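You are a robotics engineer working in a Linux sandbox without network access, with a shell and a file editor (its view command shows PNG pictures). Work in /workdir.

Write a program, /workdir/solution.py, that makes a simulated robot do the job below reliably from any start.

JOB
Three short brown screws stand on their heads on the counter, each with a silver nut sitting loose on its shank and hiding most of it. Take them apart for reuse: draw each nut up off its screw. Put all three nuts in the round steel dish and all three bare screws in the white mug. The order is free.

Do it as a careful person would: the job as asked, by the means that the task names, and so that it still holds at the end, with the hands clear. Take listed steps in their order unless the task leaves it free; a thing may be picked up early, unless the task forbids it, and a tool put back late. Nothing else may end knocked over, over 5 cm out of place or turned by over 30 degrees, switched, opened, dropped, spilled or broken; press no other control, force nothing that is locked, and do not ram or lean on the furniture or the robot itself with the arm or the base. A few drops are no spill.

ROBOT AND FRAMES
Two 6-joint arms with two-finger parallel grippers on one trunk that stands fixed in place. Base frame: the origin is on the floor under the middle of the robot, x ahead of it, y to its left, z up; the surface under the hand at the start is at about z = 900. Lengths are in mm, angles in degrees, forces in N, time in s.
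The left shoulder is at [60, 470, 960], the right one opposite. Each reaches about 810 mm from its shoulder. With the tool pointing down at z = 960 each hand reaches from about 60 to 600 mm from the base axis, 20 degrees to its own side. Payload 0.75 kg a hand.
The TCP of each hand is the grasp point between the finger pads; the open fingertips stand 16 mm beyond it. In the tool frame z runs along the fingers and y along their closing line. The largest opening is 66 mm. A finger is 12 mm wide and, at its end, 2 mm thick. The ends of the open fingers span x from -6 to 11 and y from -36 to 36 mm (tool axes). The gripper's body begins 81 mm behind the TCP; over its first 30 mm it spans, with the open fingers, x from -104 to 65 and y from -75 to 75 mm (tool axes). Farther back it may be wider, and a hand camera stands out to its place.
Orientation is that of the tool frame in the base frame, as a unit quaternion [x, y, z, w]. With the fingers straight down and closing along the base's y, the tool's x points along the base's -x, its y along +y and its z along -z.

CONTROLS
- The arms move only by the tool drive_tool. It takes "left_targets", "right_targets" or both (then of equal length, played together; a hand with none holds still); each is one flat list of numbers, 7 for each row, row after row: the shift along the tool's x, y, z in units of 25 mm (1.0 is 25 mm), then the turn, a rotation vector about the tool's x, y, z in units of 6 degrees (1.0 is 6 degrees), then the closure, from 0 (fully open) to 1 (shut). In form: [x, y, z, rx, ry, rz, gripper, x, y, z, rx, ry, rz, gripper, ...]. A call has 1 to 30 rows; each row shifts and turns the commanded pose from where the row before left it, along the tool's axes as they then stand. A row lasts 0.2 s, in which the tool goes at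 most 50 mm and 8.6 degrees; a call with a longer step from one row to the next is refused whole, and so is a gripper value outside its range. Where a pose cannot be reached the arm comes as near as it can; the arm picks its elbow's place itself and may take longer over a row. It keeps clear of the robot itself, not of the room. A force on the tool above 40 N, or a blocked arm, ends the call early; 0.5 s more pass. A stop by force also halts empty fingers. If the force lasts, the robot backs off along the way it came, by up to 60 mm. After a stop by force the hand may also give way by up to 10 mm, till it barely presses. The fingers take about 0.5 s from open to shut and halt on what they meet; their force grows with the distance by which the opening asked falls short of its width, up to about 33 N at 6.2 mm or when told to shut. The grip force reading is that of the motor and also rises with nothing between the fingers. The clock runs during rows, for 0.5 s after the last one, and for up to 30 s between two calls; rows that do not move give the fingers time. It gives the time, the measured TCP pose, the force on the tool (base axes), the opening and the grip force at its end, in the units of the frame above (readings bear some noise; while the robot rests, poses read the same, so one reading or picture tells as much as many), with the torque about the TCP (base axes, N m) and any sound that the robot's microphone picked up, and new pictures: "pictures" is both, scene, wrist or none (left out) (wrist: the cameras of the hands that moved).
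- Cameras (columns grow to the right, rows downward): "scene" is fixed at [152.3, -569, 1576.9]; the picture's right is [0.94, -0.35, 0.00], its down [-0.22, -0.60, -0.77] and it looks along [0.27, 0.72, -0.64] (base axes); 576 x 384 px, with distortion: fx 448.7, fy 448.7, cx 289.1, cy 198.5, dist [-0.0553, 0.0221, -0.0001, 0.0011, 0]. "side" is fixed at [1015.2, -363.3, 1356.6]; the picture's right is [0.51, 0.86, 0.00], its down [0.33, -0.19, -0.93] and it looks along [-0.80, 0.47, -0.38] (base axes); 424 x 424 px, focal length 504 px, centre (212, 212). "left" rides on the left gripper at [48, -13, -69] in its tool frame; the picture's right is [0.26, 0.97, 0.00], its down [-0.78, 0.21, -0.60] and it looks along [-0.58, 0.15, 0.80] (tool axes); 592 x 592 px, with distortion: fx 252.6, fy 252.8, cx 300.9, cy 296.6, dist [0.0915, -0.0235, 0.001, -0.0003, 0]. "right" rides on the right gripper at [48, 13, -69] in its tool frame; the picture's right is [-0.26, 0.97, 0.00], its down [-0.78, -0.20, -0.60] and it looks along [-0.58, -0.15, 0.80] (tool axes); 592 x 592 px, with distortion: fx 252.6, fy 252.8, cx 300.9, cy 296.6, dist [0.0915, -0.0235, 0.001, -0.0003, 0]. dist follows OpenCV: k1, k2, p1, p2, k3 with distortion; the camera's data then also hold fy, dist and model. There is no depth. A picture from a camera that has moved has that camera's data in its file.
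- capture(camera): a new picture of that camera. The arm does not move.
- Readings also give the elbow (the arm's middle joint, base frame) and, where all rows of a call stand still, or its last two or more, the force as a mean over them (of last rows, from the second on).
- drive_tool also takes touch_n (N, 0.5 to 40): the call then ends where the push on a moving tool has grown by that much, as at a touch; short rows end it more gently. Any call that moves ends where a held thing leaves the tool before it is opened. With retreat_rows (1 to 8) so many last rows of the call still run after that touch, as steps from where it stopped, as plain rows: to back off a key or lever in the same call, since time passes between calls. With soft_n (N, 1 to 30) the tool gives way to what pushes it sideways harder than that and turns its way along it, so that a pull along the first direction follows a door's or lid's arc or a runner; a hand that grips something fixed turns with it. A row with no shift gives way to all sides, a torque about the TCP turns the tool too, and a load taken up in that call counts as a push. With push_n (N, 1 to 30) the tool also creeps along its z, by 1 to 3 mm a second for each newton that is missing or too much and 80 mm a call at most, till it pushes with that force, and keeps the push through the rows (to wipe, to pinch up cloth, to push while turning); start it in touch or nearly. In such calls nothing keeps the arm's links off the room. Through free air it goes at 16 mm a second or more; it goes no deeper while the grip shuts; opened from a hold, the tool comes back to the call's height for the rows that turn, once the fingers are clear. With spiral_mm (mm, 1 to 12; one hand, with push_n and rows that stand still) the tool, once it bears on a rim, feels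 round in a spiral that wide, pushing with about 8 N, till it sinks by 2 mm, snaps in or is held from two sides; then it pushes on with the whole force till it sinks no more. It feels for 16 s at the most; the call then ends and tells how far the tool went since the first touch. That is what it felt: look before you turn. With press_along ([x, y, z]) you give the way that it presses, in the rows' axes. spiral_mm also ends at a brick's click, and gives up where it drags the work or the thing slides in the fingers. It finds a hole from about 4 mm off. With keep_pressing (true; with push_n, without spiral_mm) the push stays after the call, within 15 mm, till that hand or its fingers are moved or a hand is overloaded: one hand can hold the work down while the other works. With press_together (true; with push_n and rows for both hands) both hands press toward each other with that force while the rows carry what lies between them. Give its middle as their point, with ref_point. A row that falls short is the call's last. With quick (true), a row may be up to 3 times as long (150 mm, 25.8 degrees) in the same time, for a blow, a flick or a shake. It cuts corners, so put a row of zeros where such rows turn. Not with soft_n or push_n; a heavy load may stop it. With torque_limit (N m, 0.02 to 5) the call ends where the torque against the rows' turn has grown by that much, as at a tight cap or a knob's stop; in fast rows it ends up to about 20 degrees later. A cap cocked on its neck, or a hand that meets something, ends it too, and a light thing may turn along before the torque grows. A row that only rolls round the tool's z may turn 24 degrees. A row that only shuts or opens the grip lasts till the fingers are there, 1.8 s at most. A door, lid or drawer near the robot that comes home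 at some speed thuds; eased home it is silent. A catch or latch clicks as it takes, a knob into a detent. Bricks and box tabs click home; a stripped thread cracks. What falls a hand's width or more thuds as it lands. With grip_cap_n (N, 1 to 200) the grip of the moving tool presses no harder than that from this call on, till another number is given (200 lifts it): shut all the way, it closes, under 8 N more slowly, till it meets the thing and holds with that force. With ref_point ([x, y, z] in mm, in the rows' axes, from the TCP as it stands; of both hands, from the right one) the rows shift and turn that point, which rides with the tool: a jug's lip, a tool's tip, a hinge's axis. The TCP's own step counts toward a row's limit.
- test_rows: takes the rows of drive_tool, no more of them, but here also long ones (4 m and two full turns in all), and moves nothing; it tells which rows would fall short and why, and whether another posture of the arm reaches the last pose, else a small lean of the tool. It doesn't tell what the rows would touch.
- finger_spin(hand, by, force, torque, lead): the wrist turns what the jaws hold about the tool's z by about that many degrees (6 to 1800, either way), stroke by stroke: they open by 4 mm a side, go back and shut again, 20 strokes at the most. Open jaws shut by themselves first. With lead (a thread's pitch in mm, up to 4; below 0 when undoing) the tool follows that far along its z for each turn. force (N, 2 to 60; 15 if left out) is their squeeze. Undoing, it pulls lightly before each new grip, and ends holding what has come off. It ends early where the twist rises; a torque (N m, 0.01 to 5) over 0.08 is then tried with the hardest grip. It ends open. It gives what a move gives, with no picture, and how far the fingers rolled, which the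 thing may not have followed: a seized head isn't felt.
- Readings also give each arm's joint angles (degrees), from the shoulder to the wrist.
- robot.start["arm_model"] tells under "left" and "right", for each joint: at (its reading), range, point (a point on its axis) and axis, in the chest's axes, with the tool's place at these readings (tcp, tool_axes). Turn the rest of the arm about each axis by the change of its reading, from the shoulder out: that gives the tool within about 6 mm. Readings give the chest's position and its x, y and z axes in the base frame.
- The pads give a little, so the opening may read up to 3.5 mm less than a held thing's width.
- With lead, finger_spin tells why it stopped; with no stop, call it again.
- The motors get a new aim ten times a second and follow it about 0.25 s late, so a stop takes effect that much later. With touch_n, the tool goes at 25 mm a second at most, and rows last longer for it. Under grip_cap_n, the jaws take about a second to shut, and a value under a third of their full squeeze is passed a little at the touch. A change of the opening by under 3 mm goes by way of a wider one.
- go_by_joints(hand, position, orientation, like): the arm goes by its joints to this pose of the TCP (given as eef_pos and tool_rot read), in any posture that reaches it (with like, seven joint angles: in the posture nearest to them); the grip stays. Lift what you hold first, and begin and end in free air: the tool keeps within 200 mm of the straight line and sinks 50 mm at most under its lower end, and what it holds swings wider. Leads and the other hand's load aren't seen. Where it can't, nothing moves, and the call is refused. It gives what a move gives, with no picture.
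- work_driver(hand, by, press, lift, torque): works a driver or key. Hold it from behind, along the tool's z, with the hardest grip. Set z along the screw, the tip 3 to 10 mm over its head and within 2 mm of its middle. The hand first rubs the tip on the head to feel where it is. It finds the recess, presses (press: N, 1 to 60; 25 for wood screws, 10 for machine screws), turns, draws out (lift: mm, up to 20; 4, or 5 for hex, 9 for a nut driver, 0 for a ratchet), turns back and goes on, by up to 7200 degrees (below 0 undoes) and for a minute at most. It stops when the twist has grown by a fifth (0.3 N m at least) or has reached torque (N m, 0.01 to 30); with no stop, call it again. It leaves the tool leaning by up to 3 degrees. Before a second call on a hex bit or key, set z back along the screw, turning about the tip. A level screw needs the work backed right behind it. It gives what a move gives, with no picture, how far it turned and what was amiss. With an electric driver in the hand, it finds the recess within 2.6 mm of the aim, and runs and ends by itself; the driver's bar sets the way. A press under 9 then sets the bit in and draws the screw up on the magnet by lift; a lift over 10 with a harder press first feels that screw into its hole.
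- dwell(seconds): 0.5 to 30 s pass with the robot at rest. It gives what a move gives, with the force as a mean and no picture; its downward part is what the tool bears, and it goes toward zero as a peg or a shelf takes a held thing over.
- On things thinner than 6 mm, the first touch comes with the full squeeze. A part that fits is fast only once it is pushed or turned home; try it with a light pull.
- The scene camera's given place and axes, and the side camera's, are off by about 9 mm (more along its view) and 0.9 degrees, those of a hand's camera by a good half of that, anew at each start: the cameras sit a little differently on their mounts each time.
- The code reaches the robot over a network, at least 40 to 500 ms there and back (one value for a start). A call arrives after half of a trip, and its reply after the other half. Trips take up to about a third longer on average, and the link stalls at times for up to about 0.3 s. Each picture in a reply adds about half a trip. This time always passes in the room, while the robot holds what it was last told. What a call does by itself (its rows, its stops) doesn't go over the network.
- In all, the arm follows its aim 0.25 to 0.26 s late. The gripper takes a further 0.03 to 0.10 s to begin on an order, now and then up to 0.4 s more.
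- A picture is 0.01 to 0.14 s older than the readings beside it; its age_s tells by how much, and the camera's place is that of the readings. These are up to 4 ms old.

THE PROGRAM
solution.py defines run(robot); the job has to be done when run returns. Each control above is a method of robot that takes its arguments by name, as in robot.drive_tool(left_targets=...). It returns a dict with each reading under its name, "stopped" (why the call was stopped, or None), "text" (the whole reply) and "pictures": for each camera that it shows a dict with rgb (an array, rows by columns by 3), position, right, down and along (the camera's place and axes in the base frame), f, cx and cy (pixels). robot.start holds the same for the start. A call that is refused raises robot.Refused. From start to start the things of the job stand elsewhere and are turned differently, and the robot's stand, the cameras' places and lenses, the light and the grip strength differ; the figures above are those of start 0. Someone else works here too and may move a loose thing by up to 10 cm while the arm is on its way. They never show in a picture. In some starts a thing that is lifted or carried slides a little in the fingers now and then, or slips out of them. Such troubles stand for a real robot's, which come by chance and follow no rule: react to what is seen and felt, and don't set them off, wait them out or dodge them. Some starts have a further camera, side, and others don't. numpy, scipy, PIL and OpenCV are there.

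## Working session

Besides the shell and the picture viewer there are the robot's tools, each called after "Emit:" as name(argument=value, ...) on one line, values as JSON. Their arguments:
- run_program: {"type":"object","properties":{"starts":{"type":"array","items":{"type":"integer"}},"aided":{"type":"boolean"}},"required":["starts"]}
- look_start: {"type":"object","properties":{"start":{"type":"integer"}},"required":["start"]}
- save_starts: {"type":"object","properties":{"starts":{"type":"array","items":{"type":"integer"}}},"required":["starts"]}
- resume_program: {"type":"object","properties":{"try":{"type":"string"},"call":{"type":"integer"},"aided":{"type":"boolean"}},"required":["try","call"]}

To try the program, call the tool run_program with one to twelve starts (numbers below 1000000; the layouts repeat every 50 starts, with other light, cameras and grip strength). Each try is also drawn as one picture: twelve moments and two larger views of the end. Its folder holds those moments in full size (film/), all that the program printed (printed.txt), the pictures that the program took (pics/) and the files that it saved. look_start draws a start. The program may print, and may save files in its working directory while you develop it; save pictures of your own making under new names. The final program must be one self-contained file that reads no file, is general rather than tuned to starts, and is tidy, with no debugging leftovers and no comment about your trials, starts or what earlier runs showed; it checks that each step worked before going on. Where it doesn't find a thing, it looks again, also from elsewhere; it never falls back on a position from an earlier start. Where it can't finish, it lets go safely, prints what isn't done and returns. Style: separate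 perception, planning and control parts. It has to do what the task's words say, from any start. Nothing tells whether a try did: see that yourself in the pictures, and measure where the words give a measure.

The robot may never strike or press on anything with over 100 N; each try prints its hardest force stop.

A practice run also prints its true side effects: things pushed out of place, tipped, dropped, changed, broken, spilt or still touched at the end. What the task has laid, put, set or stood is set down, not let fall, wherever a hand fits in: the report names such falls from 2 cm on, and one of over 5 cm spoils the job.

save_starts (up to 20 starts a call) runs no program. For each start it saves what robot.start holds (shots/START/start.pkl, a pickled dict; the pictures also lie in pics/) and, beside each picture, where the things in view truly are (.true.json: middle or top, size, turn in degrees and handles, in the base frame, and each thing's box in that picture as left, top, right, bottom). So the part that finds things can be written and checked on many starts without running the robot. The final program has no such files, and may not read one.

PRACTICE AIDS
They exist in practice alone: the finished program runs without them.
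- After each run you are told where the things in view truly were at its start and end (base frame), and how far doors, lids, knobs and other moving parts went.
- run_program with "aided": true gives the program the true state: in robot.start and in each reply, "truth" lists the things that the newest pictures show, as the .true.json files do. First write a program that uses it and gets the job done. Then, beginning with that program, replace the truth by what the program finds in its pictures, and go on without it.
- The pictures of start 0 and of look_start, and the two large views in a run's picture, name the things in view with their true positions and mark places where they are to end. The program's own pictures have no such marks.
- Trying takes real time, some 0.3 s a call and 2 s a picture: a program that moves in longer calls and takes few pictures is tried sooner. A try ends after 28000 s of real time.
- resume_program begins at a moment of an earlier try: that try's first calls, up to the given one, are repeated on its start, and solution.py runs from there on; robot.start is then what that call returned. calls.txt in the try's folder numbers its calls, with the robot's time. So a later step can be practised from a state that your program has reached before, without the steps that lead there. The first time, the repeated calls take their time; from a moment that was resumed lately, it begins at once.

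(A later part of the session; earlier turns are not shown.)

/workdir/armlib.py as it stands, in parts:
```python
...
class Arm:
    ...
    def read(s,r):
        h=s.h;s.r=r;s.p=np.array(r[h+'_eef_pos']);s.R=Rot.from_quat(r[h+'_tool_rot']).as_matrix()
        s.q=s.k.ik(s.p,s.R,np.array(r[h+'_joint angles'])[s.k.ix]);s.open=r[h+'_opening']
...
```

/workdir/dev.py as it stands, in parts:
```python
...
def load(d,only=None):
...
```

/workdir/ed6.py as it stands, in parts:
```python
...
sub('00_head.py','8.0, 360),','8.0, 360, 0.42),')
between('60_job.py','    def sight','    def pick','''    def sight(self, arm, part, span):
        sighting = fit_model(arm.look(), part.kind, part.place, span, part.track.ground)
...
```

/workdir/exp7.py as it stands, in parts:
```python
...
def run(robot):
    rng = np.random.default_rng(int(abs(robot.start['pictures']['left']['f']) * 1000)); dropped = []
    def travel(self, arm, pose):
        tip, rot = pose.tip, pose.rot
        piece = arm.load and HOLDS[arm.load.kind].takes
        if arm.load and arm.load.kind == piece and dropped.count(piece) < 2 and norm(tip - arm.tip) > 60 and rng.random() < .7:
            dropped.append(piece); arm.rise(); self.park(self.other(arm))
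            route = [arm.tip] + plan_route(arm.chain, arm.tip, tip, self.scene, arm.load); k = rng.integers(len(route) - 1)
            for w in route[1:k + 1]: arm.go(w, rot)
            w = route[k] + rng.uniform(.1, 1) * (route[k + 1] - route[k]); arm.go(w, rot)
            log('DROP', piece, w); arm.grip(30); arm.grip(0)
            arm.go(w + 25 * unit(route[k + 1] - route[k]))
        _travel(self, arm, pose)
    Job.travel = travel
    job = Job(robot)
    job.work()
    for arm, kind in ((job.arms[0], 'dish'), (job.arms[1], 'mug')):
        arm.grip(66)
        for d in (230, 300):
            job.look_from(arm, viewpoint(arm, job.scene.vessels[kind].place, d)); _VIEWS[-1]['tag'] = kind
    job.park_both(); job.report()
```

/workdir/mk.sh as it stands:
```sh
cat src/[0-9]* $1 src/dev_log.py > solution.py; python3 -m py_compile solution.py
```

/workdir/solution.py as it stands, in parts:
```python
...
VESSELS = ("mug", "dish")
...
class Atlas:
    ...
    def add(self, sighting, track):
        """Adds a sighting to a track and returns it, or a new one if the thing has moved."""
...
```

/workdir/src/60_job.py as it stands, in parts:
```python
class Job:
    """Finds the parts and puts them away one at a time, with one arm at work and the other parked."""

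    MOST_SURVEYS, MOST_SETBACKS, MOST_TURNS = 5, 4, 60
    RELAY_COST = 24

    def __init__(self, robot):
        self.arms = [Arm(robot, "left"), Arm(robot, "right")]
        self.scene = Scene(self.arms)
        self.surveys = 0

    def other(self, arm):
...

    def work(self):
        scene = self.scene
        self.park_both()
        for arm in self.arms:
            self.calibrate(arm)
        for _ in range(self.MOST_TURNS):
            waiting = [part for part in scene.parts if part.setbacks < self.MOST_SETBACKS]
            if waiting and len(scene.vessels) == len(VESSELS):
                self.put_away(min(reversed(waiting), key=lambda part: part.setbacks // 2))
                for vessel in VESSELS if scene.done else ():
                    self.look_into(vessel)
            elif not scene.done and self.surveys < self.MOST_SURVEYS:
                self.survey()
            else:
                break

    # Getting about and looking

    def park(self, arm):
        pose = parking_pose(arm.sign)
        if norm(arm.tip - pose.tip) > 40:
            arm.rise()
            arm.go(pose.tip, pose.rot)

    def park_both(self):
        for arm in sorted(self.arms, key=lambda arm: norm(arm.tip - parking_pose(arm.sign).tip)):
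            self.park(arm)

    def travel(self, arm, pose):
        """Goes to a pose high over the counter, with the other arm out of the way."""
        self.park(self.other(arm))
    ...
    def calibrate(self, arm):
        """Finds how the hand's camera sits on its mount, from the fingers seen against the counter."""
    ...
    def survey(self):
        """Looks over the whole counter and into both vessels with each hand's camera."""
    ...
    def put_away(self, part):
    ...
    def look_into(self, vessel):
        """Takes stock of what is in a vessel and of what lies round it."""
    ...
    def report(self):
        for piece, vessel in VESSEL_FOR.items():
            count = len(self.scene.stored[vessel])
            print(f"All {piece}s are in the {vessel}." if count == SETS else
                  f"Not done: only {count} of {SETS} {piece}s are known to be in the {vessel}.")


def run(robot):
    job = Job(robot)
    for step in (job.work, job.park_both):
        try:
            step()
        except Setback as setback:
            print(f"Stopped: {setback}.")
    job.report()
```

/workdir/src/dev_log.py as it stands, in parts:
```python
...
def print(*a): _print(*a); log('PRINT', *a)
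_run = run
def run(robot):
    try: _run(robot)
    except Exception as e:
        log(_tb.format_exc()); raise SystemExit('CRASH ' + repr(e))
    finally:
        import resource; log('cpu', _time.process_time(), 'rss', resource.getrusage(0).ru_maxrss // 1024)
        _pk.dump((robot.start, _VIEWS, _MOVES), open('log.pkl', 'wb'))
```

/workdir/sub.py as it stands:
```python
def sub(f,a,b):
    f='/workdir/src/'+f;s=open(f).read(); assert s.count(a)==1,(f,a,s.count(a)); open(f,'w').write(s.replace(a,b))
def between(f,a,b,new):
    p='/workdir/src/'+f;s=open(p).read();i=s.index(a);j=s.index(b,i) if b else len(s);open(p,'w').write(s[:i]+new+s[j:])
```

```bash
cd /workdir && python3 - <<'E'
from sub import *
between('60_job.py','    def work(self):','    # Getting about','''    def work(self):
        self.park_both()
        for arm in self.arms:
            self.calibrate(arm)
        halts = 0
        for _ in range(self.MOST_TURNS):
            try:
                if not self.take_turn():
                    return
            except Setback:
                halts += 1
                if halts == self.MOST_HALTS:
                    raise

    def take_turn(self):
        """Puts the next part away or looks for those that are missing; False if nothing is left to try."""
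        scene = self.scene
        waiting = [part for part in scene.parts if part.setbacks < self.MOST_SETBACKS]
        if waiting and len(scene.vessels) == len(VESSELS):
            self.put_away(min(reversed(waiting), key=lambda part: part.setbacks // 2))
            if scene.done:
                for vessel in VESSELS:
                    self.look_into(vessel)
        elif not scene.done and self.surveys < self.MOST_SURVEYS:
            self.survey()
        else:
            return False
        return True

''')
sub('60_job.py','MOST_SURVEYS, MOST_SETBACKS, MOST_TURNS = 5, 4, 60','MOST_SURVEYS, MOST_SETBACKS, MOST_HALTS, MOST_TURNS = 5, 4, 3, 60')
sub('dev_log.py','''def run(robot):
    try: _run(robot)''','''def run(robot):
    import sys; mon = sys.monitoring; hit = set(); me = run.__code__.co_filename
    def line(code, n):
        if code.co_filename == me: hit.add(n)
        return mon.DISABLE
    mon.use_tool_id(1, 'cov'); mon.register_callback(1, mon.events.LINE, line); mon.set_events(1, mon.events.LINE)
    try: _run(robot)''')
sub('dev_log.py',"        _pk.dump((robot.start","        _pk.dump(hit, open('cov.pkl', 'wb'))\n        _pk.dump((robot.start")
E
cat > cov.py <<'E'
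import glob,sys,pickle,ast
seen=set()
def key(src):
    L=src.split('\n');K={}
    for f in ast.walk(ast.parse(src)):
        if isinstance(f,ast.FunctionDef):
            for n in ast.walk(f):
                if isinstance(n,ast.stmt) and n is not f and not(isinstance(n,ast.Expr) and isinstance(n.value,ast.Constant)): K[n.lineno]=(f.name,L[n.lineno-2].strip(),L[n.lineno-1].strip())
    return K
for f in glob.glob('runs/*/cov.pkl'):
    K=key(open(f.replace('cov.pkl','solution.py')).read());seen|={K[n] for n in pickle.load(open(f,'rb')) if n in K}
for n,k in sorted(key(''.join(open(f).read() for f in sorted(glob.glob('src/[0-9]*')))).items()):
    if k not in seen:print(n,k[0],':',k[2])
E
python3 - <<'E'
s=open('/workdir/exp7.py').read()
s=s[:s.index("    for arm, kind in ((job")]+"    job.park_both(); job.report()\n"
s=s.replace("dropped.count(piece) < 2","dropped.count(piece) < 1").replace("rng.random() < .7","rng.random() < .5")
open('/workdir/exp7.py','w').write(s)
E
sh mk.sh exp7.py
```

```text
(no output)
```

Emit:
run_program(starts=[300,301,303,304,305,307,309,310])

```text
start 300: the program ran to its end; ended at 1032 s after 496 calls; force stops 0; side effects: nut was dropped, not set down; nut was let fall 11 cm into its place; picture: runs/020_start300/film.png
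truly, at the start (base frame, mm): nut middle [490.0, -210.0, 910.0], turned -90.0 degrees; steel parts dish middle [504.0, 87.0, 921.0], turned -76.0 degrees; tube screw middle [490.0, -210.0, 911.0], turned -90.0 degrees; enamel mug middle [424.0, -82.0, 940.0], turned -25.0 degrees; nut middle [360.0, -200.0, 910.0], turned -90.0 degrees; tube screw middle [360.0, -200.0, 911.0], turned -90.0 degrees; nut middle [450.0, 210.0, 910.0], turned -90.0 degrees; tube screw middle [450.0, 210.0, 911.0], turned -90.0 degrees
truly, at the end (base frame, mm): nut middle [468.0, 14.0, 904.0], turned 51.0 degrees; steel parts dish middle [504.0, 87.0, 921.0], turned -76.0 degrees; tube screw middle [417.0, -78.0, 916.0], turned -151.0 degrees; enamel mug middle [423.0, -82.0, 940.0], turned -26.0 degrees; nut middle [495.0, 103.0, 918.0], turned -40.0 degrees; tube screw middle [429.0, -57.0, 911.0], turned -15.0 degrees; nut middle [511.0, 73.0, 918.0], turned -101.0 degrees; tube screw middle [398.0, -91.0, 911.0], turned 117.0 degrees; lid middle [490.0, -605.0, 1110.0], turned -90.0 degrees; water bottle middle [490.0, -605.0, 1006.0], turned -90.0 degrees; kettle lid middle [378.0, -755.0, 1037.0], turned 180.0 degrees; stove kettle middle [395.0, -755.0, 1012.0], turned 180.0 degrees
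Setback with a screw: it slipped out of the fingers.
Setback with a nut: it slipped out of the fingers.
Setback with a nut: there's no room to take it.
Setback with a nut: there's no room to take it.
Setback with a nut: there's no room to take it.
Setback with a nut: there's no room to take it.
Setback with a nut: there's no room to take it.
Setback with a nut: there's no room to take it.
Setback with a nut: there's no room to take it.
Setback with a nut: there's no room to take it.
Setback with a nut: there's no room to take it.
Setback with a nut: there's no room to take it.
Setback with a nut: there's no room to take it.
Setback with a nut: there's no room to take it.
Setback with a nut: there's no room to take it.
Setback with a nut: there's no room to take it.
Setback with a nut: there's no room to take it.
Setback with a nut: there's no room to take it.
Not done: only 2 of 3 nuts are known to be in the dish.
All screws are in the mug.

start 301: the program ran to its end; ended at 627 s after 330 calls; force stops 0; side effects: none; picture: runs/020_start301/film.png
truly, at the start (base frame, mm): nut middle [490.0, -160.0, 910.0], turned -90.0 degrees; steel parts dish middle [522.0, 90.0, 921.0], turned -63.0 degrees; tube screw middle [490.0, -160.0, 911.0], turned -90.0 degrees; enamel mug middle [528.0, -77.0, 940.0], turned -3.0 degrees; nut middle [360.0, -150.0, 910.0], turned -90.0 degrees; tube screw middle [360.0, -150.0, 911.0], turned -90.0 degrees; nut middle [450.0, 260.0, 910.0], turned -90.0 degrees; tube screw middle [450.0, 260.0, 911.0], turned -90.0 degrees
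truly, at the end (base frame, mm): nut middle [547.0, 106.0, 918.0], turned 141.0 degrees; steel parts dish middle [522.0, 90.0, 921.0], turned -63.0 degrees; tube screw middle [508.0, -56.0, 916.0], turned -124.0 degrees; enamel mug middle [528.0, -77.0, 940.0], turned -3.0 degrees; nut middle [496.0, 104.0, 918.0], turned -39.0 degrees; tube screw middle [534.0, -60.0, 915.0], turned -97.0 degrees; nut middle [514.0, 73.0, 918.0], turned -100.0 degrees; tube screw middle [510.0, -76.0, 915.0], turned -129.0 degrees; water bottle middle [490.0, -555.0, 1006.0], turned -90.0 degrees; kettle lid middle [378.0, -705.0, 1037.0], turned 180.0 degrees; stove kettle middle [395.0, -705.0, 1012.0], turned 180.0 degrees
Setback with a screw: it slipped out of the fingers.
Setback with a nut: it slipped out of the fingers.
All nuts are in the dish.
All screws are in the mug.

start 303: the program ran to its end; ended at 492 s after 264 calls; force stops 0; side effects: none; picture: runs/020_start303/film.png
truly, at the start (base frame, mm): nut middle [490.0, -160.0, 910.0], turned -90.0 degrees; steel parts dish middle [370.0, 125.0, 921.0], turned -34.0 degrees; tube screw middle [490.0, -160.0, 911.0], turned -90.0 degrees; enamel mug middle [375.0, -46.0, 940.0], turned -13.0 degrees; nut middle [360.0, -150.0, 910.0], turned -90.0 degrees; tube screw middle [360.0, -150.0, 911.0], turned -90.0 degrees; nut middle [450.0, 260.0, 910.0], turned -90.0 degrees; tube screw middle [450.0, 260.0, 911.0], turned -90.0 degrees; lid middle [490.0, -555.0, 1110.0], turned -90.0 degrees; water bottle middle [490.0, -555.0, 1006.0], turned -90.0 degrees; kettle lid middle [378.0, -705.0, 1037.0], turned 180.0 degrees; stove kettle middle [395.0, -705.0, 1012.0], turned 180.0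 degrees
truly, at the end (base frame, mm): nut middle [380.0, 140.0, 918.0], turned -57.0 degrees; steel parts dish middle [370.0, 125.0, 921.0], turned -34.0 degrees; tube screw middle [351.0, -52.0, 915.0], turned -41.0 degrees; enamel mug middle [374.0, -46.0, 940.0], turned -13.0 degrees; nut middle [364.0, 114.0, 918.0], turned -116.0 degrees; tube screw middle [376.0, -24.0, 911.0], turned -25.0 degrees; nut middle [343.0, 141.0, 918.0], turned -108.0 degrees; lid middle [490.0, -555.0, 1110.0], turned -90.0 degrees; water bottle middle [490.0, -555.0, 1006.0], turned -90.0 degrees; kettle lid middle [378.0, -705.0, 1037.0], turned 180.0 degrees; stove kettle middle [395.0, -705.0, 1012.0], turned 180.0 degrees; flat screwdriver middle [727.0, 437.0, 912.0], turned 32.0 degrees
Setback with a screw: it isn't where it was.
Setback with a screw: it slipped out of the fingers.
All nuts are in the dish.
All screws are in the mug.

start 304: the program ran to its end; ended at 1373 s after 562 calls; force stops 0; side effects: nut was dropped, not set down; nut was let fall 15 cm into its place; picture: runs/020_start304/film.png
truly, at the start (base frame, mm): nut middle [540.0, -210.0, 910.0], turned -90.0 degrees; steel parts dish middle [584.0, 56.0, 921.0], turned -1.0 degrees; tube screw middle [540.0, -210.0, 911.0], turned -90.0 degrees; enamel mug middle [433.0, 24.0, 940.0], turned 81.0 degrees; nut middle [410.0, -200.0, 910.0], turned -90.0 degrees; tube screw middle [410.0, -200.0, 911.0], turned -90.0 degrees; nut middle [500.0, 210.0, 910.0], turned -90.0 degrees; tube screw middle [500.0, 210.0, 911.0], turned -90.0 degrees
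truly, at the end (base frame, mm): nut middle [477.0, 35.0, 908.0], turned 158.0 degrees; steel parts dish middle [584.0, 56.0, 921.0], turned -1.0 degrees; tube screw middle [445.0, -12.0, 911.0], turned 154.0 degrees; enamel mug middle [433.0, 24.0, 940.0], turned 81.0 degrees; nut middle [578.0, 69.0, 918.0], turned -100.0 degrees; tube screw middle [443.0, 29.0, 915.0], turned -68.0 degrees; nut middle [584.0, 25.0, 918.0], turned -98.0 degrees; tube screw middle [456.0, 15.0, 916.0], turned 3.0 degrees; lid middle [540.0, -605.0, 1110.0], turned -90.0 degrees; water bottle middle [540.0, -605.0, 1006.0], turned -90.0 degrees; kettle lid middle [428.0, -755.0, 1037.0], turned 180.0 degrees; stove kettle middle [445.0, -755.0, 1012.0], turned 180.0 degrees
Setback with a nut: it slipped out of the fingers.
Setback with a screw: it slipped out of the fingers.
Not done: only 2 of 3 nuts are known to be in the dish.
All screws are in the mug.

start 305: the program ran to its end; ended at 929 s after 399 calls; force stops 0; side effects: nut was dropped, not set down; nut was let fall 9 cm into its place; picture: runs/020_start305/film.png
truly, at the start (base frame, mm): nut middle [540.0, -160.0, 910.0], turned -90.0 degrees; steel parts dish middle [432.0, 143.0, 921.0], turned -103.0 degrees; tube screw middle [540.0, -160.0, 911.0], turned -90.0 degrees; enamel mug middle [412.0, -55.0, 940.0], turned -40.0 degrees; nut middle [410.0, -150.0, 910.0], turned -90.0 degrees; tube screw middle [410.0, -150.0, 911.0], turned -90.0 degrees; nut middle [500.0, 260.0, 910.0], turned -90.0 degrees; tube screw middle [500.0, 260.0, 911.0], turned -90.0 degrees; kettle lid middle [428.0, -705.0, 1037.0], turned 180.0 degrees; stove kettle middle [445.0, -705.0, 1012.0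], turned 180.0 degrees; lid middle [540.0, -555.0, 1110.0], turned -90.0 degrees; water bottle middle [540.0, -555.0, 1006.0], turned -90.0 degrees
truly, at the end (base frame, mm): nut middle [432.0, 142.0, 918.0], turned -40.0 degrees; steel parts dish middle [432.0, 143.0, 921.0], turned -103.0 degrees; tube screw middle [400.0, -38.0, 915.0], turned -55.0 degrees; enamel mug middle [412.0, -55.0, 940.0], turned -39.0 degrees; nut middle [388.0, 116.0, 918.0], turned -162.0 degrees; tube screw middle [421.0, -40.0, 916.0], turned -96.0 degrees; nut middle [459.0, 127.0, 918.0], turned -101.0 degrees; tube screw middle [387.0, -67.0, 914.0], turned -30.0 degrees; lid middle [540.0, -555.0, 1110.0], turned -90.0 degrees; water bottle middle [540.0, -555.0, 1006.0], turned -90.0 degrees; kettle lid middle [428.0, -705.0, 1037.0], turned 180.0 degrees; stove kettle middle [445.0, -705.0, 1012.0], turned 180.0 degrees
Setback with a nut: it slipped out of the fingers.
Setback with a screw: it slipped out of the fingers.
All nuts are in the dish.
All screws are in the mug.

start 307: the program ran to its end; ended at 1269 s after 509 calls; force stops 0; side effects: nut was dropped, not set down; nut was let fall 8 cm into its place; picture: runs/020_start307/film.png
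truly, at the start (base frame, mm): nut middle [490.0, -210.0, 910.0], turned -90.0 degrees; steel parts dish middle [489.0, 98.0, 921.0], turned 180.0 degrees; tube screw middle [490.0, -210.0, 911.0], turned -90.0 degrees; enamel mug middle [410.0, -83.0, 940.0], turned -19.0 degrees; nut middle [360.0, -200.0, 910.0], turned -90.0 degrees; tube screw middle [360.0, -200.0, 911.0], turned -90.0 degrees; nut middle [450.0, 210.0, 910.0], turned -90.0 degrees; tube screw middle [450.0, 210.0, 911.0], turned -90.0 degrees
truly, at the end (base frame, mm): nut middle [465.0, 8.0, 904.0], turned 146.0 degrees; steel parts dish middle [489.0, 98.0, 921.0], turned 180.0 degrees; tube screw middle [399.0, -68.0, 916.0], turned -61.0 degrees; enamel mug middle [410.0, -83.0, 940.0], turned -19.0 degrees; nut middle [479.0, 114.0, 918.0], turned -40.0 degrees; tube screw middle [387.0, -85.0, 915.0], turned -127.0 degrees; nut middle [474.0, 71.0, 918.0], turned -41.0 degrees; lid middle [490.0, -605.0, 1110.0], turned -90.0 degrees; water bottle middle [490.0, -605.0, 1006.0], turned -90.0 degrees; kettle lid middle [378.0, -755.0, 1037.0], turned 180.0 degrees; stove kettle middle [395.0, -755.0, 1012.0], turned 180.0 degrees
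Setback with a screw: it slipped out of the fingers.
Setback with a screw: it isn't where it was.
Setback with a nut: it slipped out of the fingers.
Setback with a nut: there's no room to take it.
Setback with a nut: there's no room to take it.
Setback with a nut: there's no room to take it.
Setback with a nut: there's no room to take it.
Setback with a nut: there's no room to take it.
Setback with a nut: there's no room to take it.
Setback with a nut: there's no room to take it.
Setback with a nut: there's no room to take it.
Setback with a nut: there's no room to take it.
Setback with a nut: there's no room to take it.
Setback with a nut: there's no room to take it.
Setback with a nut: there's no room to take it.
Setback with a nut: there's no room to take it.
Setback with a nut: there's no room to take it.
Setback with a nut: there's no room to take it.
Setback with a nut: there's no room to take it.
Not done: only 2 of 3 nuts are known to be in the dish.
All screws are in the mug.

start 309: the program ran to its end; ended at 643 s after 332 calls; force stops 0; side effects: nut was dropped, not set down; nut was let fall 14 cm into its place; picture: runs/020_start309/film.png
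truly, at the start (base frame, mm): nut middle [490.0, -210.0, 910.0], turned -90.0 degrees; steel parts dish middle [379.0, 94.0, 921.0], turned 10.0 degrees; tube screw middle [490.0, -210.0, 911.0], turned -90.0 degrees; enamel mug middle [454.0, -82.0, 940.0], turned -155.0 degrees; nut middle [360.0, -200.0, 910.0], turned -90.0 degrees; tube screw middle [360.0, -200.0, 911.0], turned -90.0 degrees; nut middle [450.0, 210.0, 910.0], turned -90.0 degrees; tube screw middle [450.0, 210.0, 911.0], turned -90.0 degrees
truly, at the end (base frame, mm): nut middle [350.0, 58.0, 918.0], turned 113.0 degrees; steel parts dish middle [379.0, 94.0, 921.0], turned 10.0 degrees; tube screw middle [464.0, -53.0, 911.0], turned 78.0 degrees; enamel mug middle [455.0, -82.0, 940.0], turned -155.0 degrees; nut middle [371.0, 81.0, 918.0], turned -59.0 degrees; tube screw middle [461.0, -81.0, 915.0], turned -85.0 degrees; nut middle [366.0, 120.0, 918.0], turned -112.0 degrees; tube screw middle [485.0, -68.0, 915.0], turned -6.0 degrees; lid middle [490.0, -605.0, 1110.0], turned -90.0 degrees; water bottle middle [490.0, -605.0, 1006.0], turned -90.0 degrees; kettle lid middle [378.0, -755.0, 1037.0], turned 180.0 degrees; stove kettle middle [395.0, -755.0, 1012.0], turned 180.0 degrees
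Setback with a screw: it slipped out of the fingers.
Setback with a nut: it slipped out of the fingers.
All nuts are in the dish.
All screws are in the mug.

start 310: the program ran to its end; ended at 1497 s after 563 calls; force stops 0; side effects: nut was dropped, not set down; nut was let fall 9 cm into its place; picture: runs/020_start310/film.png
truly, at the start (base frame, mm): nut middle [490.0, -260.0, 910.0], turned -90.0 degrees; steel parts dish middle [525.0, 52.0, 921.0], turned -179.0 degrees; tube screw middle [490.0, -260.0, 911.0], turned -90.0 degrees; enamel mug middle [361.0, -96.0, 940.0], turned -70.0 degrees; nut middle [360.0, -250.0, 910.0], turned -90.0 degrees; tube screw middle [360.0, -250.0, 911.0], turned -90.0 degrees; nut middle [450.0, 160.0, 910.0], turned -90.0 degrees; tube screw middle [450.0, 160.0, 911.0], turned -90.0 degrees
truly, at the end (base frame, mm): nut middle [472.0, -6.0, 904.0], turned -96.0 degrees; steel parts dish middle [525.0, 52.0, 921.0], turned -179.0 degrees; tube screw middle [366.0, -61.0, 911.0], turned 1.0 degrees; enamel mug middle [361.0, -96.0, 940.0], turned -71.0 degrees; nut middle [514.0, 68.0, 918.0], turned -43.0 degrees; tube screw middle [332.0, -93.0, 915.0], turned -70.0 degrees; nut middle [535.0, 35.0, 918.0], turned -103.0 degrees; tube screw middle [353.0, -88.0, 915.0], turned -122.0 degrees; lid middle [490.0, -655.0, 1110.0], turned -90.0 degrees; water bottle middle [490.0, -655.0, 1006.0], turned -90.0 degrees; flat screwdriver middle [727.0, 337.0, 912.0], turned 32.0 degrees
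Setback with a nut: it slipped out of the fingers.
Setback with a screw: it slipped out of the fingers.
Not done: only 2 of 3 nuts are known to be in the dish.
All screws are in the mug.
```

```bash
cd /workdir && python3 cov.py; grep "DROP\|^cpu\|CRASH\|Error" runs/020_*/log.txt
```

```text
332 fit_mount : return None
580 confirm_vessel : return place
690 add : track.rows.pop()
691 add : return self.open_track(sighting, track.ground)
825 was_there : return False
856 note_loss : self.stored[load.vessel].append((place - self.vessels[load.vessel].place) * [1, 1, 0])
880 note_strays : contents.pop()
881 note_strays : self.parts.append(Part(stray.kind, stray.place, stray.yaw, lost=True))
1044 plan_into_dish : return None
1218 drive : raise Setback(f"a move was refused ({refusal})") from refusal
1220 drive : self.lead = np.zeros(6)
1240 move : return self.move((tip + tip0) / 2, rot0 @ turn(swing / 2), step) and self.move(tip, rot, step)
1256 move : return False
1270 go : raise Setback("a place is out of reach")
1277 go : raise Setback("the arm was stopped on its way")
1315 work : halts += 1
1316 work : if halts == self.MOST_HALTS:
1317 work : raise
1352 travel : arm.go(arm.tip, attitude(bearing(arm.tip - arm.chain.shoulder)))
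1382 calibrate : raise Setback(f"the {arm.side} camera doesn't show the fingers clearly")
1404 find_vessel : looks = [(arm, viewpoint(arm, self.scene.vessels[kind].place, 320))]
1405 find_vessel : looks += [(seeker, pose) for number in (0, 1) for seeker in (self.other(arm), arm)
1407 find_vessel : if not any(kind in self.scene.note_vessels(self.look_from(*look)) for look in looks):
1408 find_vessel : raise Setback(f"the {kind} isn't to be seen")
1418 vessels_in_place : self.find_vessel(arm, kind)
1533 seize : trim += 1.5 if arm.opening > hold.widths[1] else -1.5
1534 seize : arm.grip(grasp.opening)
1535 seize : arm.go(arm.pose.back(10), step=5.0)
1536 seize : part.place = self.sight(arm, part, 6).place
1537 seize : raise Setback("the fingers don't get hold of it")
1545 draw_nut : raise Setback("its screw doesn't stand where it did")
1554 deliver : raise Setback(f"there's no way to the {load.vessel}")
1563 deliver : raise Setback(f"the {load.vessel} doesn't stay in sight")
1576 store : self.find_vessel(arm, kind)
1577 store : return False
1587 store : scene.stored[kind].pop()
1588 store : self.find_vessel(arm, kind)
1589 store : scene.note_loss(load, spot)
1604 recover : with suppress(Setback):
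1605 recover : self.travel(arm, pose.overhead)
1606 recover : self.set_down(arm, pose)
1608 recover : arm.move(above(arm.tip, arm.load.overhang(arm.rot) + 2), arm.rot, 4.0)
1609 recover : arm.grip(arm.load.release_opening)
1623 run : job = Job(robot)
1624 run : for step in (job.work, job.park_both):
1625 run : try:
1626 run : step()
1628 run : print(f"Stopped: {setback}.")
1629 run : job.report()
runs/020_start300/log.txt:DROP screw [ 412.72  137.45 1014.96]
runs/020_start300/log.txt:DROP nut [ 451.95   -3.95 1016.65]
runs/020_start300/log.txt:cpu 311.785419977 rss 244
runs/020_start301/log.txt:DROP screw [ 394.68   95.57 1015.4 ]
runs/020_start301/log.txt:DROP nut [ 417.     60.36 1018.43]
runs/020_start301/log.txt:cpu 146.720210843 rss 216
runs/020_start303/log.txt:DROP screw [ 401.38  -88.4  1016.19]
runs/020_start303/log.txt:cpu 111.490395053 rss 214
runs/020_start304/log.txt:DROP nut [ 478.76  137.45 1054.44]
runs/020_start304/log.txt:DROP screw [ 405.65   74.55 1017.88]
runs/020_start304/log.txt:cpu 394.053033223 rss 247
runs/020_start305/log.txt:DROP nut [ 390.59  116.97 1016.17]
runs/020_start305/log.txt:DROP screw [ 472.22   31.88 1015.16]
runs/020_start305/log.txt:cpu 228.472469745 rss 240
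runs/020_start307/log.txt:DROP screw [ 411.64  173.61 1017.46]
runs/020_start307/log.txt:DROP nut [ 438.77  -12.96 1015.15]
runs/020_start307/log.txt:cpu 320.192750808 rss 243
runs/020_start309/log.txt:DROP screw [ 416.39  -54.07 1016.42]
runs/020_start309/log.txt:DROP nut [ 352.21   28.28 1059.3 ]
runs/020_start309/log.txt:cpu 154.696684683 rss 219
runs/020_start310/log.txt:DROP nut [ 436.29   51.58 1016.64]
runs/020_start310/log.txt:DROP screw [ 423.48  128.36 1017.69]
runs/020_start310/log.txt:cpu 391.493904374 rss 248
```

```bash
cd /workdir && sh mk.sh
```

```text
(no output)
```

Emit:
run_program(starts=[20,21,22,23,24,25,26,27,28,29,30,31])

```text
start 20: the program ran to its end; ended at 447 s after 248 calls; force stops 0; side effects: none; picture: runs/021_start20/film.png
truly, at the start (base frame, mm): nut middle [540.0, -260.0, 910.0], turned -90.0 degrees; steel parts dish middle [440.0, 32.0, 921.0], turned -113.0 degrees; tube screw middle [540.0, -260.0, 911.0], turned -90.0 degrees; enamel mug middle [516.0, -154.0, 940.0], turned 22.0 degrees; nut middle [410.0, -250.0, 910.0], turned -90.0 degrees; tube screw middle [410.0, -250.0, 911.0], turned -90.0 degrees; nut middle [500.0, 160.0, 910.0], turned -90.0 degrees; tube screw middle [500.0, 160.0, 911.0], turned -90.0 degrees
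truly, at the end (base frame, mm): nut middle [448.0, 49.0, 918.0], turned -68.0 degrees; steel parts dish middle [440.0, 32.0, 921.0], turned -113.0 degrees; tube screw middle [494.0, -149.0, 916.0], turned -37.0 degrees; enamel mug middle [516.0, -154.0, 940.0], turned 22.0 degrees; nut middle [431.0, 16.0, 918.0], turned -67.0 degrees; tube screw middle [515.0, -136.0, 911.0], turned -60.0 degrees; nut middle [414.0, 46.0, 918.0], turned -109.0 degrees; tube screw middle [516.0, -151.0, 916.0], turned -77.0 degrees; water bottle middle [540.0, -655.0, 1006.0], turned -90.0 degrees
All nuts are in the dish.
All screws are in the mug.

start 21: the program ran to its end; ended at 516 s after 274 calls; force stops 0; side effects: none; picture: runs/021_start21/film.png
truly, at the start (base frame, mm): nut middle [540.0, -160.0, 910.0], turned -90.0 degrees; steel parts dish middle [585.0, 145.0, 921.0], turned 84.0 degrees; tube screw middle [540.0, -160.0, 911.0], turned -90.0 degrees; enamel mug middle [419.0, -5.0, 940.0], turned 14.0 degrees; nut middle [410.0, -150.0, 910.0], turned -90.0 degrees; tube screw middle [410.0, -150.0, 911.0], turned -90.0 degrees; nut middle [500.0, 260.0, 910.0], turned -90.0 degrees; tube screw middle [500.0, 260.0, 911.0], turned -90.0 degrees
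truly, at the end (base frame, mm): nut middle [618.0, 147.0, 918.0], turned -91.0 degrees; steel parts dish middle [585.0, 145.0, 921.0], turned 84.0 degrees; tube screw middle [405.0, 16.0, 911.0], turned 34.0 degrees; enamel mug middle [419.0, -5.0, 940.0], turned 14.0 degrees; nut middle [576.0, 161.0, 918.0], turned -31.0 degrees; tube screw middle [408.0, -8.0, 915.0], turned -77.0 degrees; nut middle [571.0, 118.0, 918.0], turned -116.0 degrees; lid middle [540.0, -555.0, 1110.0], turned -90.0 degrees; water bottle middle [540.0, -555.0, 1006.0], turned -90.0 degrees; kettle lid middle [428.0, -705.0, 1037.0], turned 180.0 degrees; stove kettle middle [445.0, -705.0, 1012.0], turned 180.0 degrees
All nuts are in the dish.
All screws are in the mug.

start 22: the program ran to its end; ended at 463 s after 254 calls; force stops 0; side effects: none; picture: runs/021_start22/film.png
truly, at the start (base frame, mm): nut middle [440.0, -260.0, 910.0], turned -90.0 degrees; steel parts dish middle [401.0, 30.0, 921.0], turned 180.0 degrees; tube screw middle [440.0, -260.0, 911.0], turned -90.0 degrees; enamel mug middle [442.0, -129.0, 940.0], turned 65.0 degrees; nut middle [310.0, -250.0, 910.0], turned -90.0 degrees; tube screw middle [310.0, -250.0, 911.0], turned -90.0 degrees; nut middle [400.0, 160.0, 910.0], turned -90.0 degrees; tube screw middle [400.0, 160.0, 911.0], turned -90.0 degrees; water bottle middle [440.0, -655.0, 1006.0], turned -90.0 degrees; rubber wedge middle [706.0, 625.0, 1052.0], turned -149.0 degrees; flat screwdriver middle [677.0, 337.0, 912.0], turned 32.0 degrees
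truly, at the end (base frame, mm): nut middle [420.0, 29.0, 918.0], turned -65.0 degrees; steel parts dish middle [401.0, 30.0, 921.0], turned 180.0 degrees; tube screw middle [408.0, -142.0, 911.0], turned -167.0 degrees; enamel mug middle [442.0, -129.0, 940.0], turned 65.0 degrees; nut middle [386.0, 5.0, 918.0], turned -65.0 degrees; tube screw middle [451.0, -165.0, 911.0], turned -131.0 degrees; nut middle [417.0, 59.0, 918.0], turned -112.0 degrees; water bottle middle [440.0, -655.0, 1006.0], turned -90.0 degrees; flat screwdriver middle [677.0, 337.0, 912.0], turned 32.0 degrees
All nuts are in the dish.
All screws are in the mug.

start 23: the program ran to its end; ended at 555 s after 261 calls; force stops 0; side effects: none; picture: runs/021_start23/film.png
truly, at the start (base frame, mm): nut middle [540.0, -260.0, 910.0], turned -90.0 degrees; steel parts dish middle [508.0, 29.0, 921.0], turned -160.0 degrees; tube screw middle [540.0, -260.0, 911.0], turned -90.0 degrees; enamel mug middle [418.0, -136.0, 940.0], turned 8.0 degrees; nut middle [410.0, -250.0, 910.0], turned -90.0 degrees; tube screw middle [410.0, -250.0, 911.0], turned -90.0 degrees; nut middle [500.0, 160.0, 910.0], turned -90.0 degrees; tube screw middle [500.0, 160.0, 911.0], turned -90.0 degrees
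truly, at the end (base frame, mm): nut middle [501.0, 15.0, 918.0], turned -71.0 degrees; steel parts dish middle [508.0, 29.0, 921.0], turned -160.0 degrees; tube screw middle [386.0, -158.0, 914.0], turned -44.0 degrees; enamel mug middle [418.0, -136.0, 940.0], turned 8.0 degrees; nut middle [538.0, 30.0, 918.0], turned -132.0 degrees; tube screw middle [402.0, -142.0, 915.0], turned -60.0 degrees; nut middle [483.0, 44.0, 918.0], turned -105.0 degrees; tube screw middle [411.0, -161.0, 916.0], turned -110.0 degrees; water bottle middle [540.0, -655.0, 1006.0], turned -90.0 degrees
All nuts are in the dish.
All screws are in the mug.

start 24: the program ran to its end; ended at 615 s after 299 calls; force stops 0; side effects: none; picture: runs/021_start24/film.png
truly, at the start (base frame, mm): nut middle [490.0, -160.0, 910.0], turned -90.0 degrees; steel parts dish middle [472.0, 154.0, 921.0], turned -87.0 degrees; tube screw middle [490.0, -160.0, 911.0], turned -90.0 degrees; enamel mug middle [338.0, -42.0, 940.0], turned -50.0 degrees; nut middle [360.0, -150.0, 910.0], turned -90.0 degrees; tube screw middle [360.0, -150.0, 911.0], turned -90.0 degrees; nut middle [450.0, 260.0, 910.0], turned -90.0 degrees; tube screw middle [450.0, 260.0, 911.0], turned -90.0 degrees
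truly, at the end (base frame, mm): nut middle [445.0, 170.0, 918.0], turned -97.0 degrees; steel parts dish middle [472.0, 154.0, 921.0], turned -87.0 degrees; tube screw middle [330.0, -4.0, 911.0], turned -13.0 degrees; enamel mug middle [338.0, -42.0, 940.0], turned -50.0 degrees; nut middle [486.0, 128.0, 918.0], turned -156.0 degrees; nut middle [474.0, 154.0, 918.0], turned -37.0 degrees; tube screw middle [320.0, -32.0, 915.0], turned -62.0 degrees; lid middle [490.0, -555.0, 1110.0], turned -90.0 degrees; water bottle middle [490.0, -555.0, 1006.0], turned -90.0 degrees; kettle lid middle [378.0, -705.0, 1037.0], turned 180.0 degrees; stove kettle middle [395.0, -705.0, 1012.0], turned 180.0 degrees
All nuts are in the dish.
All screws are in the mug.

start 25: the program ran to its end; ended at 606 s after 323 calls; force stops 0; side effects: none; picture: runs/021_start25/film.png
truly, at the start (base frame, mm): nut middle [490.0, -210.0, 910.0], turned -90.0 degrees; steel parts dish middle [444.0, 102.0, 921.0], turned -83.0 degrees; tube screw middle [490.0, -210.0, 911.0], turned -90.0 degrees; enamel mug middle [456.0, -58.0, 940.0], turned -95.0 degrees; nut middle [360.0, -200.0, 910.0], turned -90.0 degrees; tube screw middle [360.0, -200.0, 911.0], turned -90.0 degrees; nut middle [450.0, 210.0, 910.0], turned -90.0 degrees; tube screw middle [450.0, 210.0, 911.0], turned -90.0 degrees
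truly, at the end (base frame, mm): nut middle [414.0, 103.0, 918.0], turned -103.0 degrees; steel parts dish middle [444.0, 102.0, 921.0], turned -83.0 degrees; tube screw middle [459.0, -23.0, 916.0], turned -31.0 degrees; enamel mug middle [456.0, -58.0, 940.0], turned -95.0 degrees; nut middle [452.0, 117.0, 918.0], turned -44.0 degrees; tube screw middle [460.0, -41.0, 915.0], turned -82.0 degrees; nut middle [445.0, 72.0, 918.0], turned -44.0 degrees; lid middle [490.0, -605.0, 1110.0], turned -90.0 degrees; water bottle middle [490.0, -605.0, 1006.0], turned -90.0 degrees; kettle lid middle [378.0, -755.0, 1037.0], turned 180.0 degrees; stove kettle middle [395.0, -755.0, 1012.0], turned 180.0 degrees
Setback with a nut: it isn't where it was.
All nuts are in the dish.
All screws are in the mug.

start 26: the program ran to its end; ended at 515 s after 250 calls; force stops 0; side effects: none; picture: runs/021_start26/film.png
truly, at the start (base frame, mm): nut middle [490.0, -210.0, 910.0], turned -90.0 degrees; steel parts dish middle [336.0, 99.0, 921.0], turned -175.0 degrees; tube screw middle [490.0, -210.0, 911.0], turned -90.0 degrees; enamel mug middle [509.0, -128.0, 940.0], turned 90.0 degrees; nut middle [360.0, -200.0, 910.0], turned -90.0 degrees; tube screw middle [360.0, -200.0, 911.0], turned -90.0 degrees; nut middle [450.0, 210.0, 910.0], turned -90.0 degrees; tube screw middle [450.0, 210.0, 911.0], turned -90.0 degrees
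truly, at the end (base frame, mm): nut middle [319.0, 123.0, 918.0], turned -116.0 degrees; steel parts dish middle [336.0, 99.0, 921.0], turned -175.0 degrees; tube screw middle [514.0, -146.0, 916.0], turned -125.0 degrees; enamel mug middle [509.0, -128.0, 940.0], turned 90.0 degrees; nut middle [321.0, 73.0, 918.0], turned -56.0 degrees; tube screw middle [533.0, -136.0, 911.0], turned -72.0 degrees; nut middle [355.0, 96.0, 918.0], turned -115.0 degrees; lid middle [490.0, -605.0, 1110.0], turned -90.0 degrees; water bottle middle [490.0, -605.0, 1006.0], turned -90.0 degrees; kettle lid middle [378.0, -755.0, 1037.0], turned 180.0 degrees; stove kettle middle [395.0, -755.0, 1012.0], turned 180.0 degrees; flat screwdriver middle [727.0, 387.0, 912.0], turned 32.0 degrees
All nuts are in the dish.
All screws are in the mug.

start 27: the program ran to its end; ended at 678 s after 327 calls; force stops 0; side effects: none; picture: runs/021_start27/film.png
truly, at the start (base frame, mm): nut middle [540.0, -210.0, 910.0], turned -90.0 degrees; steel parts dish middle [576.0, 94.0, 921.0], turned 9.0 degrees; tube screw middle [540.0, -210.0, 911.0], turned -90.0 degrees; enamel mug middle [475.0, -103.0, 940.0], turned 60.0 degrees; nut middle [410.0, -200.0, 910.0], turned -90.0 degrees; tube screw middle [410.0, -200.0, 911.0], turned -90.0 degrees; nut middle [500.0, 210.0, 910.0], turned -90.0 degrees; tube screw middle [500.0, 210.0, 911.0], turned -90.0 degrees
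truly, at the end (base frame, mm): nut middle [551.0, 111.0, 918.0], turned -37.0 degrees; steel parts dish middle [576.0, 94.0, 921.0], turned 10.0 degrees; tube screw middle [471.0, -123.0, 915.0], turned -64.0 degrees; enamel mug middle [475.0, -103.0, 940.0], turned 60.0 degrees; nut middle [585.0, 111.0, 918.0], turned -37.0 degrees; tube screw middle [493.0, -111.0, 914.0], turned -47.0 degrees; nut middle [567.0, 78.0, 918.0], turned -97.0 degrees; tube screw middle [451.0, -117.0, 916.0], turned -121.0 degrees; water bottle middle [540.0, -605.0, 1006.0], turned -90.0 degrees; kettle lid middle [428.0, -755.0, 1037.0], turned 180.0 degrees; stove kettle middle [445.0, -755.0, 1012.0], turned 180.0 degrees
All nuts are in the dish.
All screws are in the mug.

start 28: the program ran to its end; ended at 457 s after 245 calls; force stops 0; side effects: none; picture: runs/021_start28/film.png
truly, at the start (base frame, mm): nut middle [490.0, -260.0, 910.0], turned -90.0 degrees; steel parts dish middle [347.0, 22.0, 921.0], turned -169.0 degrees; tube screw middle [490.0, -260.0, 911.0], turned -90.0 degrees; enamel mug middle [508.0, -152.0, 940.0], turned 145.0 degrees; nut middle [360.0, -250.0, 910.0], turned -90.0 degrees; tube screw middle [360.0, -250.0, 911.0], turned -90.0 degrees; nut middle [450.0, 160.0, 910.0], turned -90.0 degrees; tube screw middle [450.0, 160.0, 911.0], turned -90.0 degrees
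truly, at the end (base frame, mm): nut middle [340.0, 39.0, 918.0], turned -120.0 degrees; steel parts dish middle [347.0, 22.0, 921.0], turned -169.0 degrees; tube screw middle [546.0, -156.0, 915.0], turned -126.0 degrees; enamel mug middle [508.0, -151.0, 940.0], turned 145.0 degrees; nut middle [338.0, 6.0, 918.0], turned -60.0 degrees; tube screw middle [513.0, -164.0, 915.0], turned -85.0 degrees; nut middle [376.0, 22.0, 918.0], turned -94.0 degrees; tube screw middle [514.0, -150.0, 914.0], turned -54.0 degrees; lid middle [490.0, -655.0, 1110.0], turned -90.0 degrees; water bottle middle [490.0, -655.0, 1006.0], turned -90.0 degrees; kettle lid middle [378.0, -805.0, 1037.0], turned 180.0 degrees
All nuts are in the dish.
All screws are in the mug.

start 29: the program ran to its end; ended at 674 s after 310 calls; force stops 0; side effects: none; picture: runs/021_start29/film.png
truly, at the start (base frame, mm): nut middle [490.0, -210.0, 910.0], turned -90.0 degrees; steel parts dish middle [510.0, 90.0, 921.0], turned -87.0 degrees; tube screw middle [490.0, -210.0, 911.0], turned -90.0 degrees; enamel mug middle [350.0, -85.0, 940.0], turned 100.0 degrees; nut middle [360.0, -200.0, 910.0], turned -90.0 degrees; tube screw middle [360.0, -200.0, 911.0], turned -90.0 degrees; nut middle [450.0, 210.0, 910.0], turned -90.0 degrees; tube screw middle [450.0, 210.0, 911.0], turned -90.0 degrees
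truly, at the end (base frame, mm): nut middle [495.0, 62.0, 918.0], turned -65.0 degrees; steel parts dish middle [510.0, 90.0, 921.0], turned -87.0 degrees; tube screw middle [344.0, -105.0, 915.0], turned -92.0 degrees; enamel mug middle [350.0, -85.0, 940.0], turned 100.0 degrees; nut middle [485.0, 104.0, 918.0], turned -100.0 degrees; tube screw middle [346.0, -76.0, 915.0], turned -79.0 degrees; nut middle [529.0, 89.0, 918.0], turned -100.0 degrees; tube screw middle [360.0, -89.0, 916.0], turned -112.0 degrees; lid middle [490.0, -605.0, 1110.0], turned -90.0 degrees; water bottle middle [490.0, -605.0, 1006.0], turned -90.0 degrees; kettle lid middle [378.0, -755.0, 1037.0], turned 180.0 degrees; stove kettle middle [395.0, -755.0, 1012.0], turned 180.0 degrees
All nuts are in the dish.
All screws are in the mug.

start 30: the program ran to its end; ended at 766 s after 337 calls; force stops 0; side effects: none; picture: runs/021_start30/film.png
truly, at the start (base frame, mm): nut middle [490.0, -210.0, 910.0], turned -90.0 degrees; steel parts dish middle [376.0, 92.0, 921.0], turned 177.0 degrees; tube screw middle [490.0, -210.0, 911.0], turned -90.0 degrees; enamel mug middle [461.0, -97.0, 940.0], turned -129.0 degrees; nut middle [360.0, -200.0, 910.0], turned -90.0 degrees; tube screw middle [360.0, -200.0, 911.0], turned -90.0 degrees; nut middle [450.0, 210.0, 910.0], turned -90.0 degrees; tube screw middle [450.0, 210.0, 911.0], turned -90.0 degrees
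truly, at the end (base frame, mm): nut middle [404.0, 110.0, 918.0], turned -58.0 degrees; steel parts dish middle [376.0, 92.0, 921.0], turned 177.0 degrees; tube screw middle [464.0, -85.0, 915.0], turned -72.0 degrees; enamel mug middle [461.0, -97.0, 940.0], turned -129.0 degrees; nut middle [368.0, 76.0, 918.0], turned -58.0 degrees; tube screw middle [475.0, -62.0, 915.0], turned -58.0 degrees; nut middle [360.0, 118.0, 918.0], turned -110.0 degrees; tube screw middle [497.0, -83.0, 915.0], turned -157.0 degrees; lid middle [490.0, -605.0, 1110.0], turned -90.0 degrees; water bottle middle [490.0, -605.0, 1006.0], turned -90.0 degrees; kettle lid middle [378.0, -755.0, 1037.0], turned 180.0 degrees; stove kettle middle [395.0, -755.0, 1012.0], turned 180.0 degrees; flat screwdriver middle [727.0, 387.0, 912.0], turned 32.0 degrees
Setback with a nut: it slipped out of the fingers.
All nuts are in the dish.
All screws are in the mug.

start 31: the program ran to its end; ended at 563 s after 309 calls; force stops 0; side effects: none; picture: runs/021_start31/film.png
truly, at the start (base frame, mm): nut middle [490.0, -210.0, 910.0], turned -90.0 degrees; steel parts dish middle [530.0, 76.0, 921.0], turned -135.0 degrees; tube screw middle [490.0, -210.0, 911.0], turned -90.0 degrees; enamel mug middle [435.0, -116.0, 940.0], turned 89.0 degrees; nut middle [360.0, -200.0, 910.0], turned -90.0 degrees; tube screw middle [360.0, -200.0, 911.0], turned -90.0 degrees; nut middle [450.0, 210.0, 910.0], turned -90.0 degrees; tube screw middle [450.0, 210.0, 911.0], turned -90.0 degrees
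truly, at the end (base frame, mm): nut middle [520.0, 62.0, 918.0], turned -41.0 degrees; steel parts dish middle [530.0, 76.0, 921.0], turned -135.0 degrees; tube screw middle [539.0, -101.0, 915.0], turned -128.0 degrees; enamel mug middle [517.0, -88.0, 940.0], turned 91.0 degrees; nut middle [504.0, 91.0, 918.0], turned -40.0 degrees; tube screw middle [517.0, -107.0, 915.0], turned -87.0 degrees; nut middle [559.0, 76.0, 918.0], turned -101.0 degrees; water bottle middle [490.0, -605.0, 1006.0], turned -90.0 degrees; kettle lid middle [378.0, -755.0, 1037.0], turned 180.0 degrees; stove kettle middle [395.0, -755.0, 1012.0], turned 180.0 degrees; flat screwdriver middle [727.0, 387.0, 912.0], turned 32.0 degrees
All nuts are in the dish.
All screws are in the mug.
```

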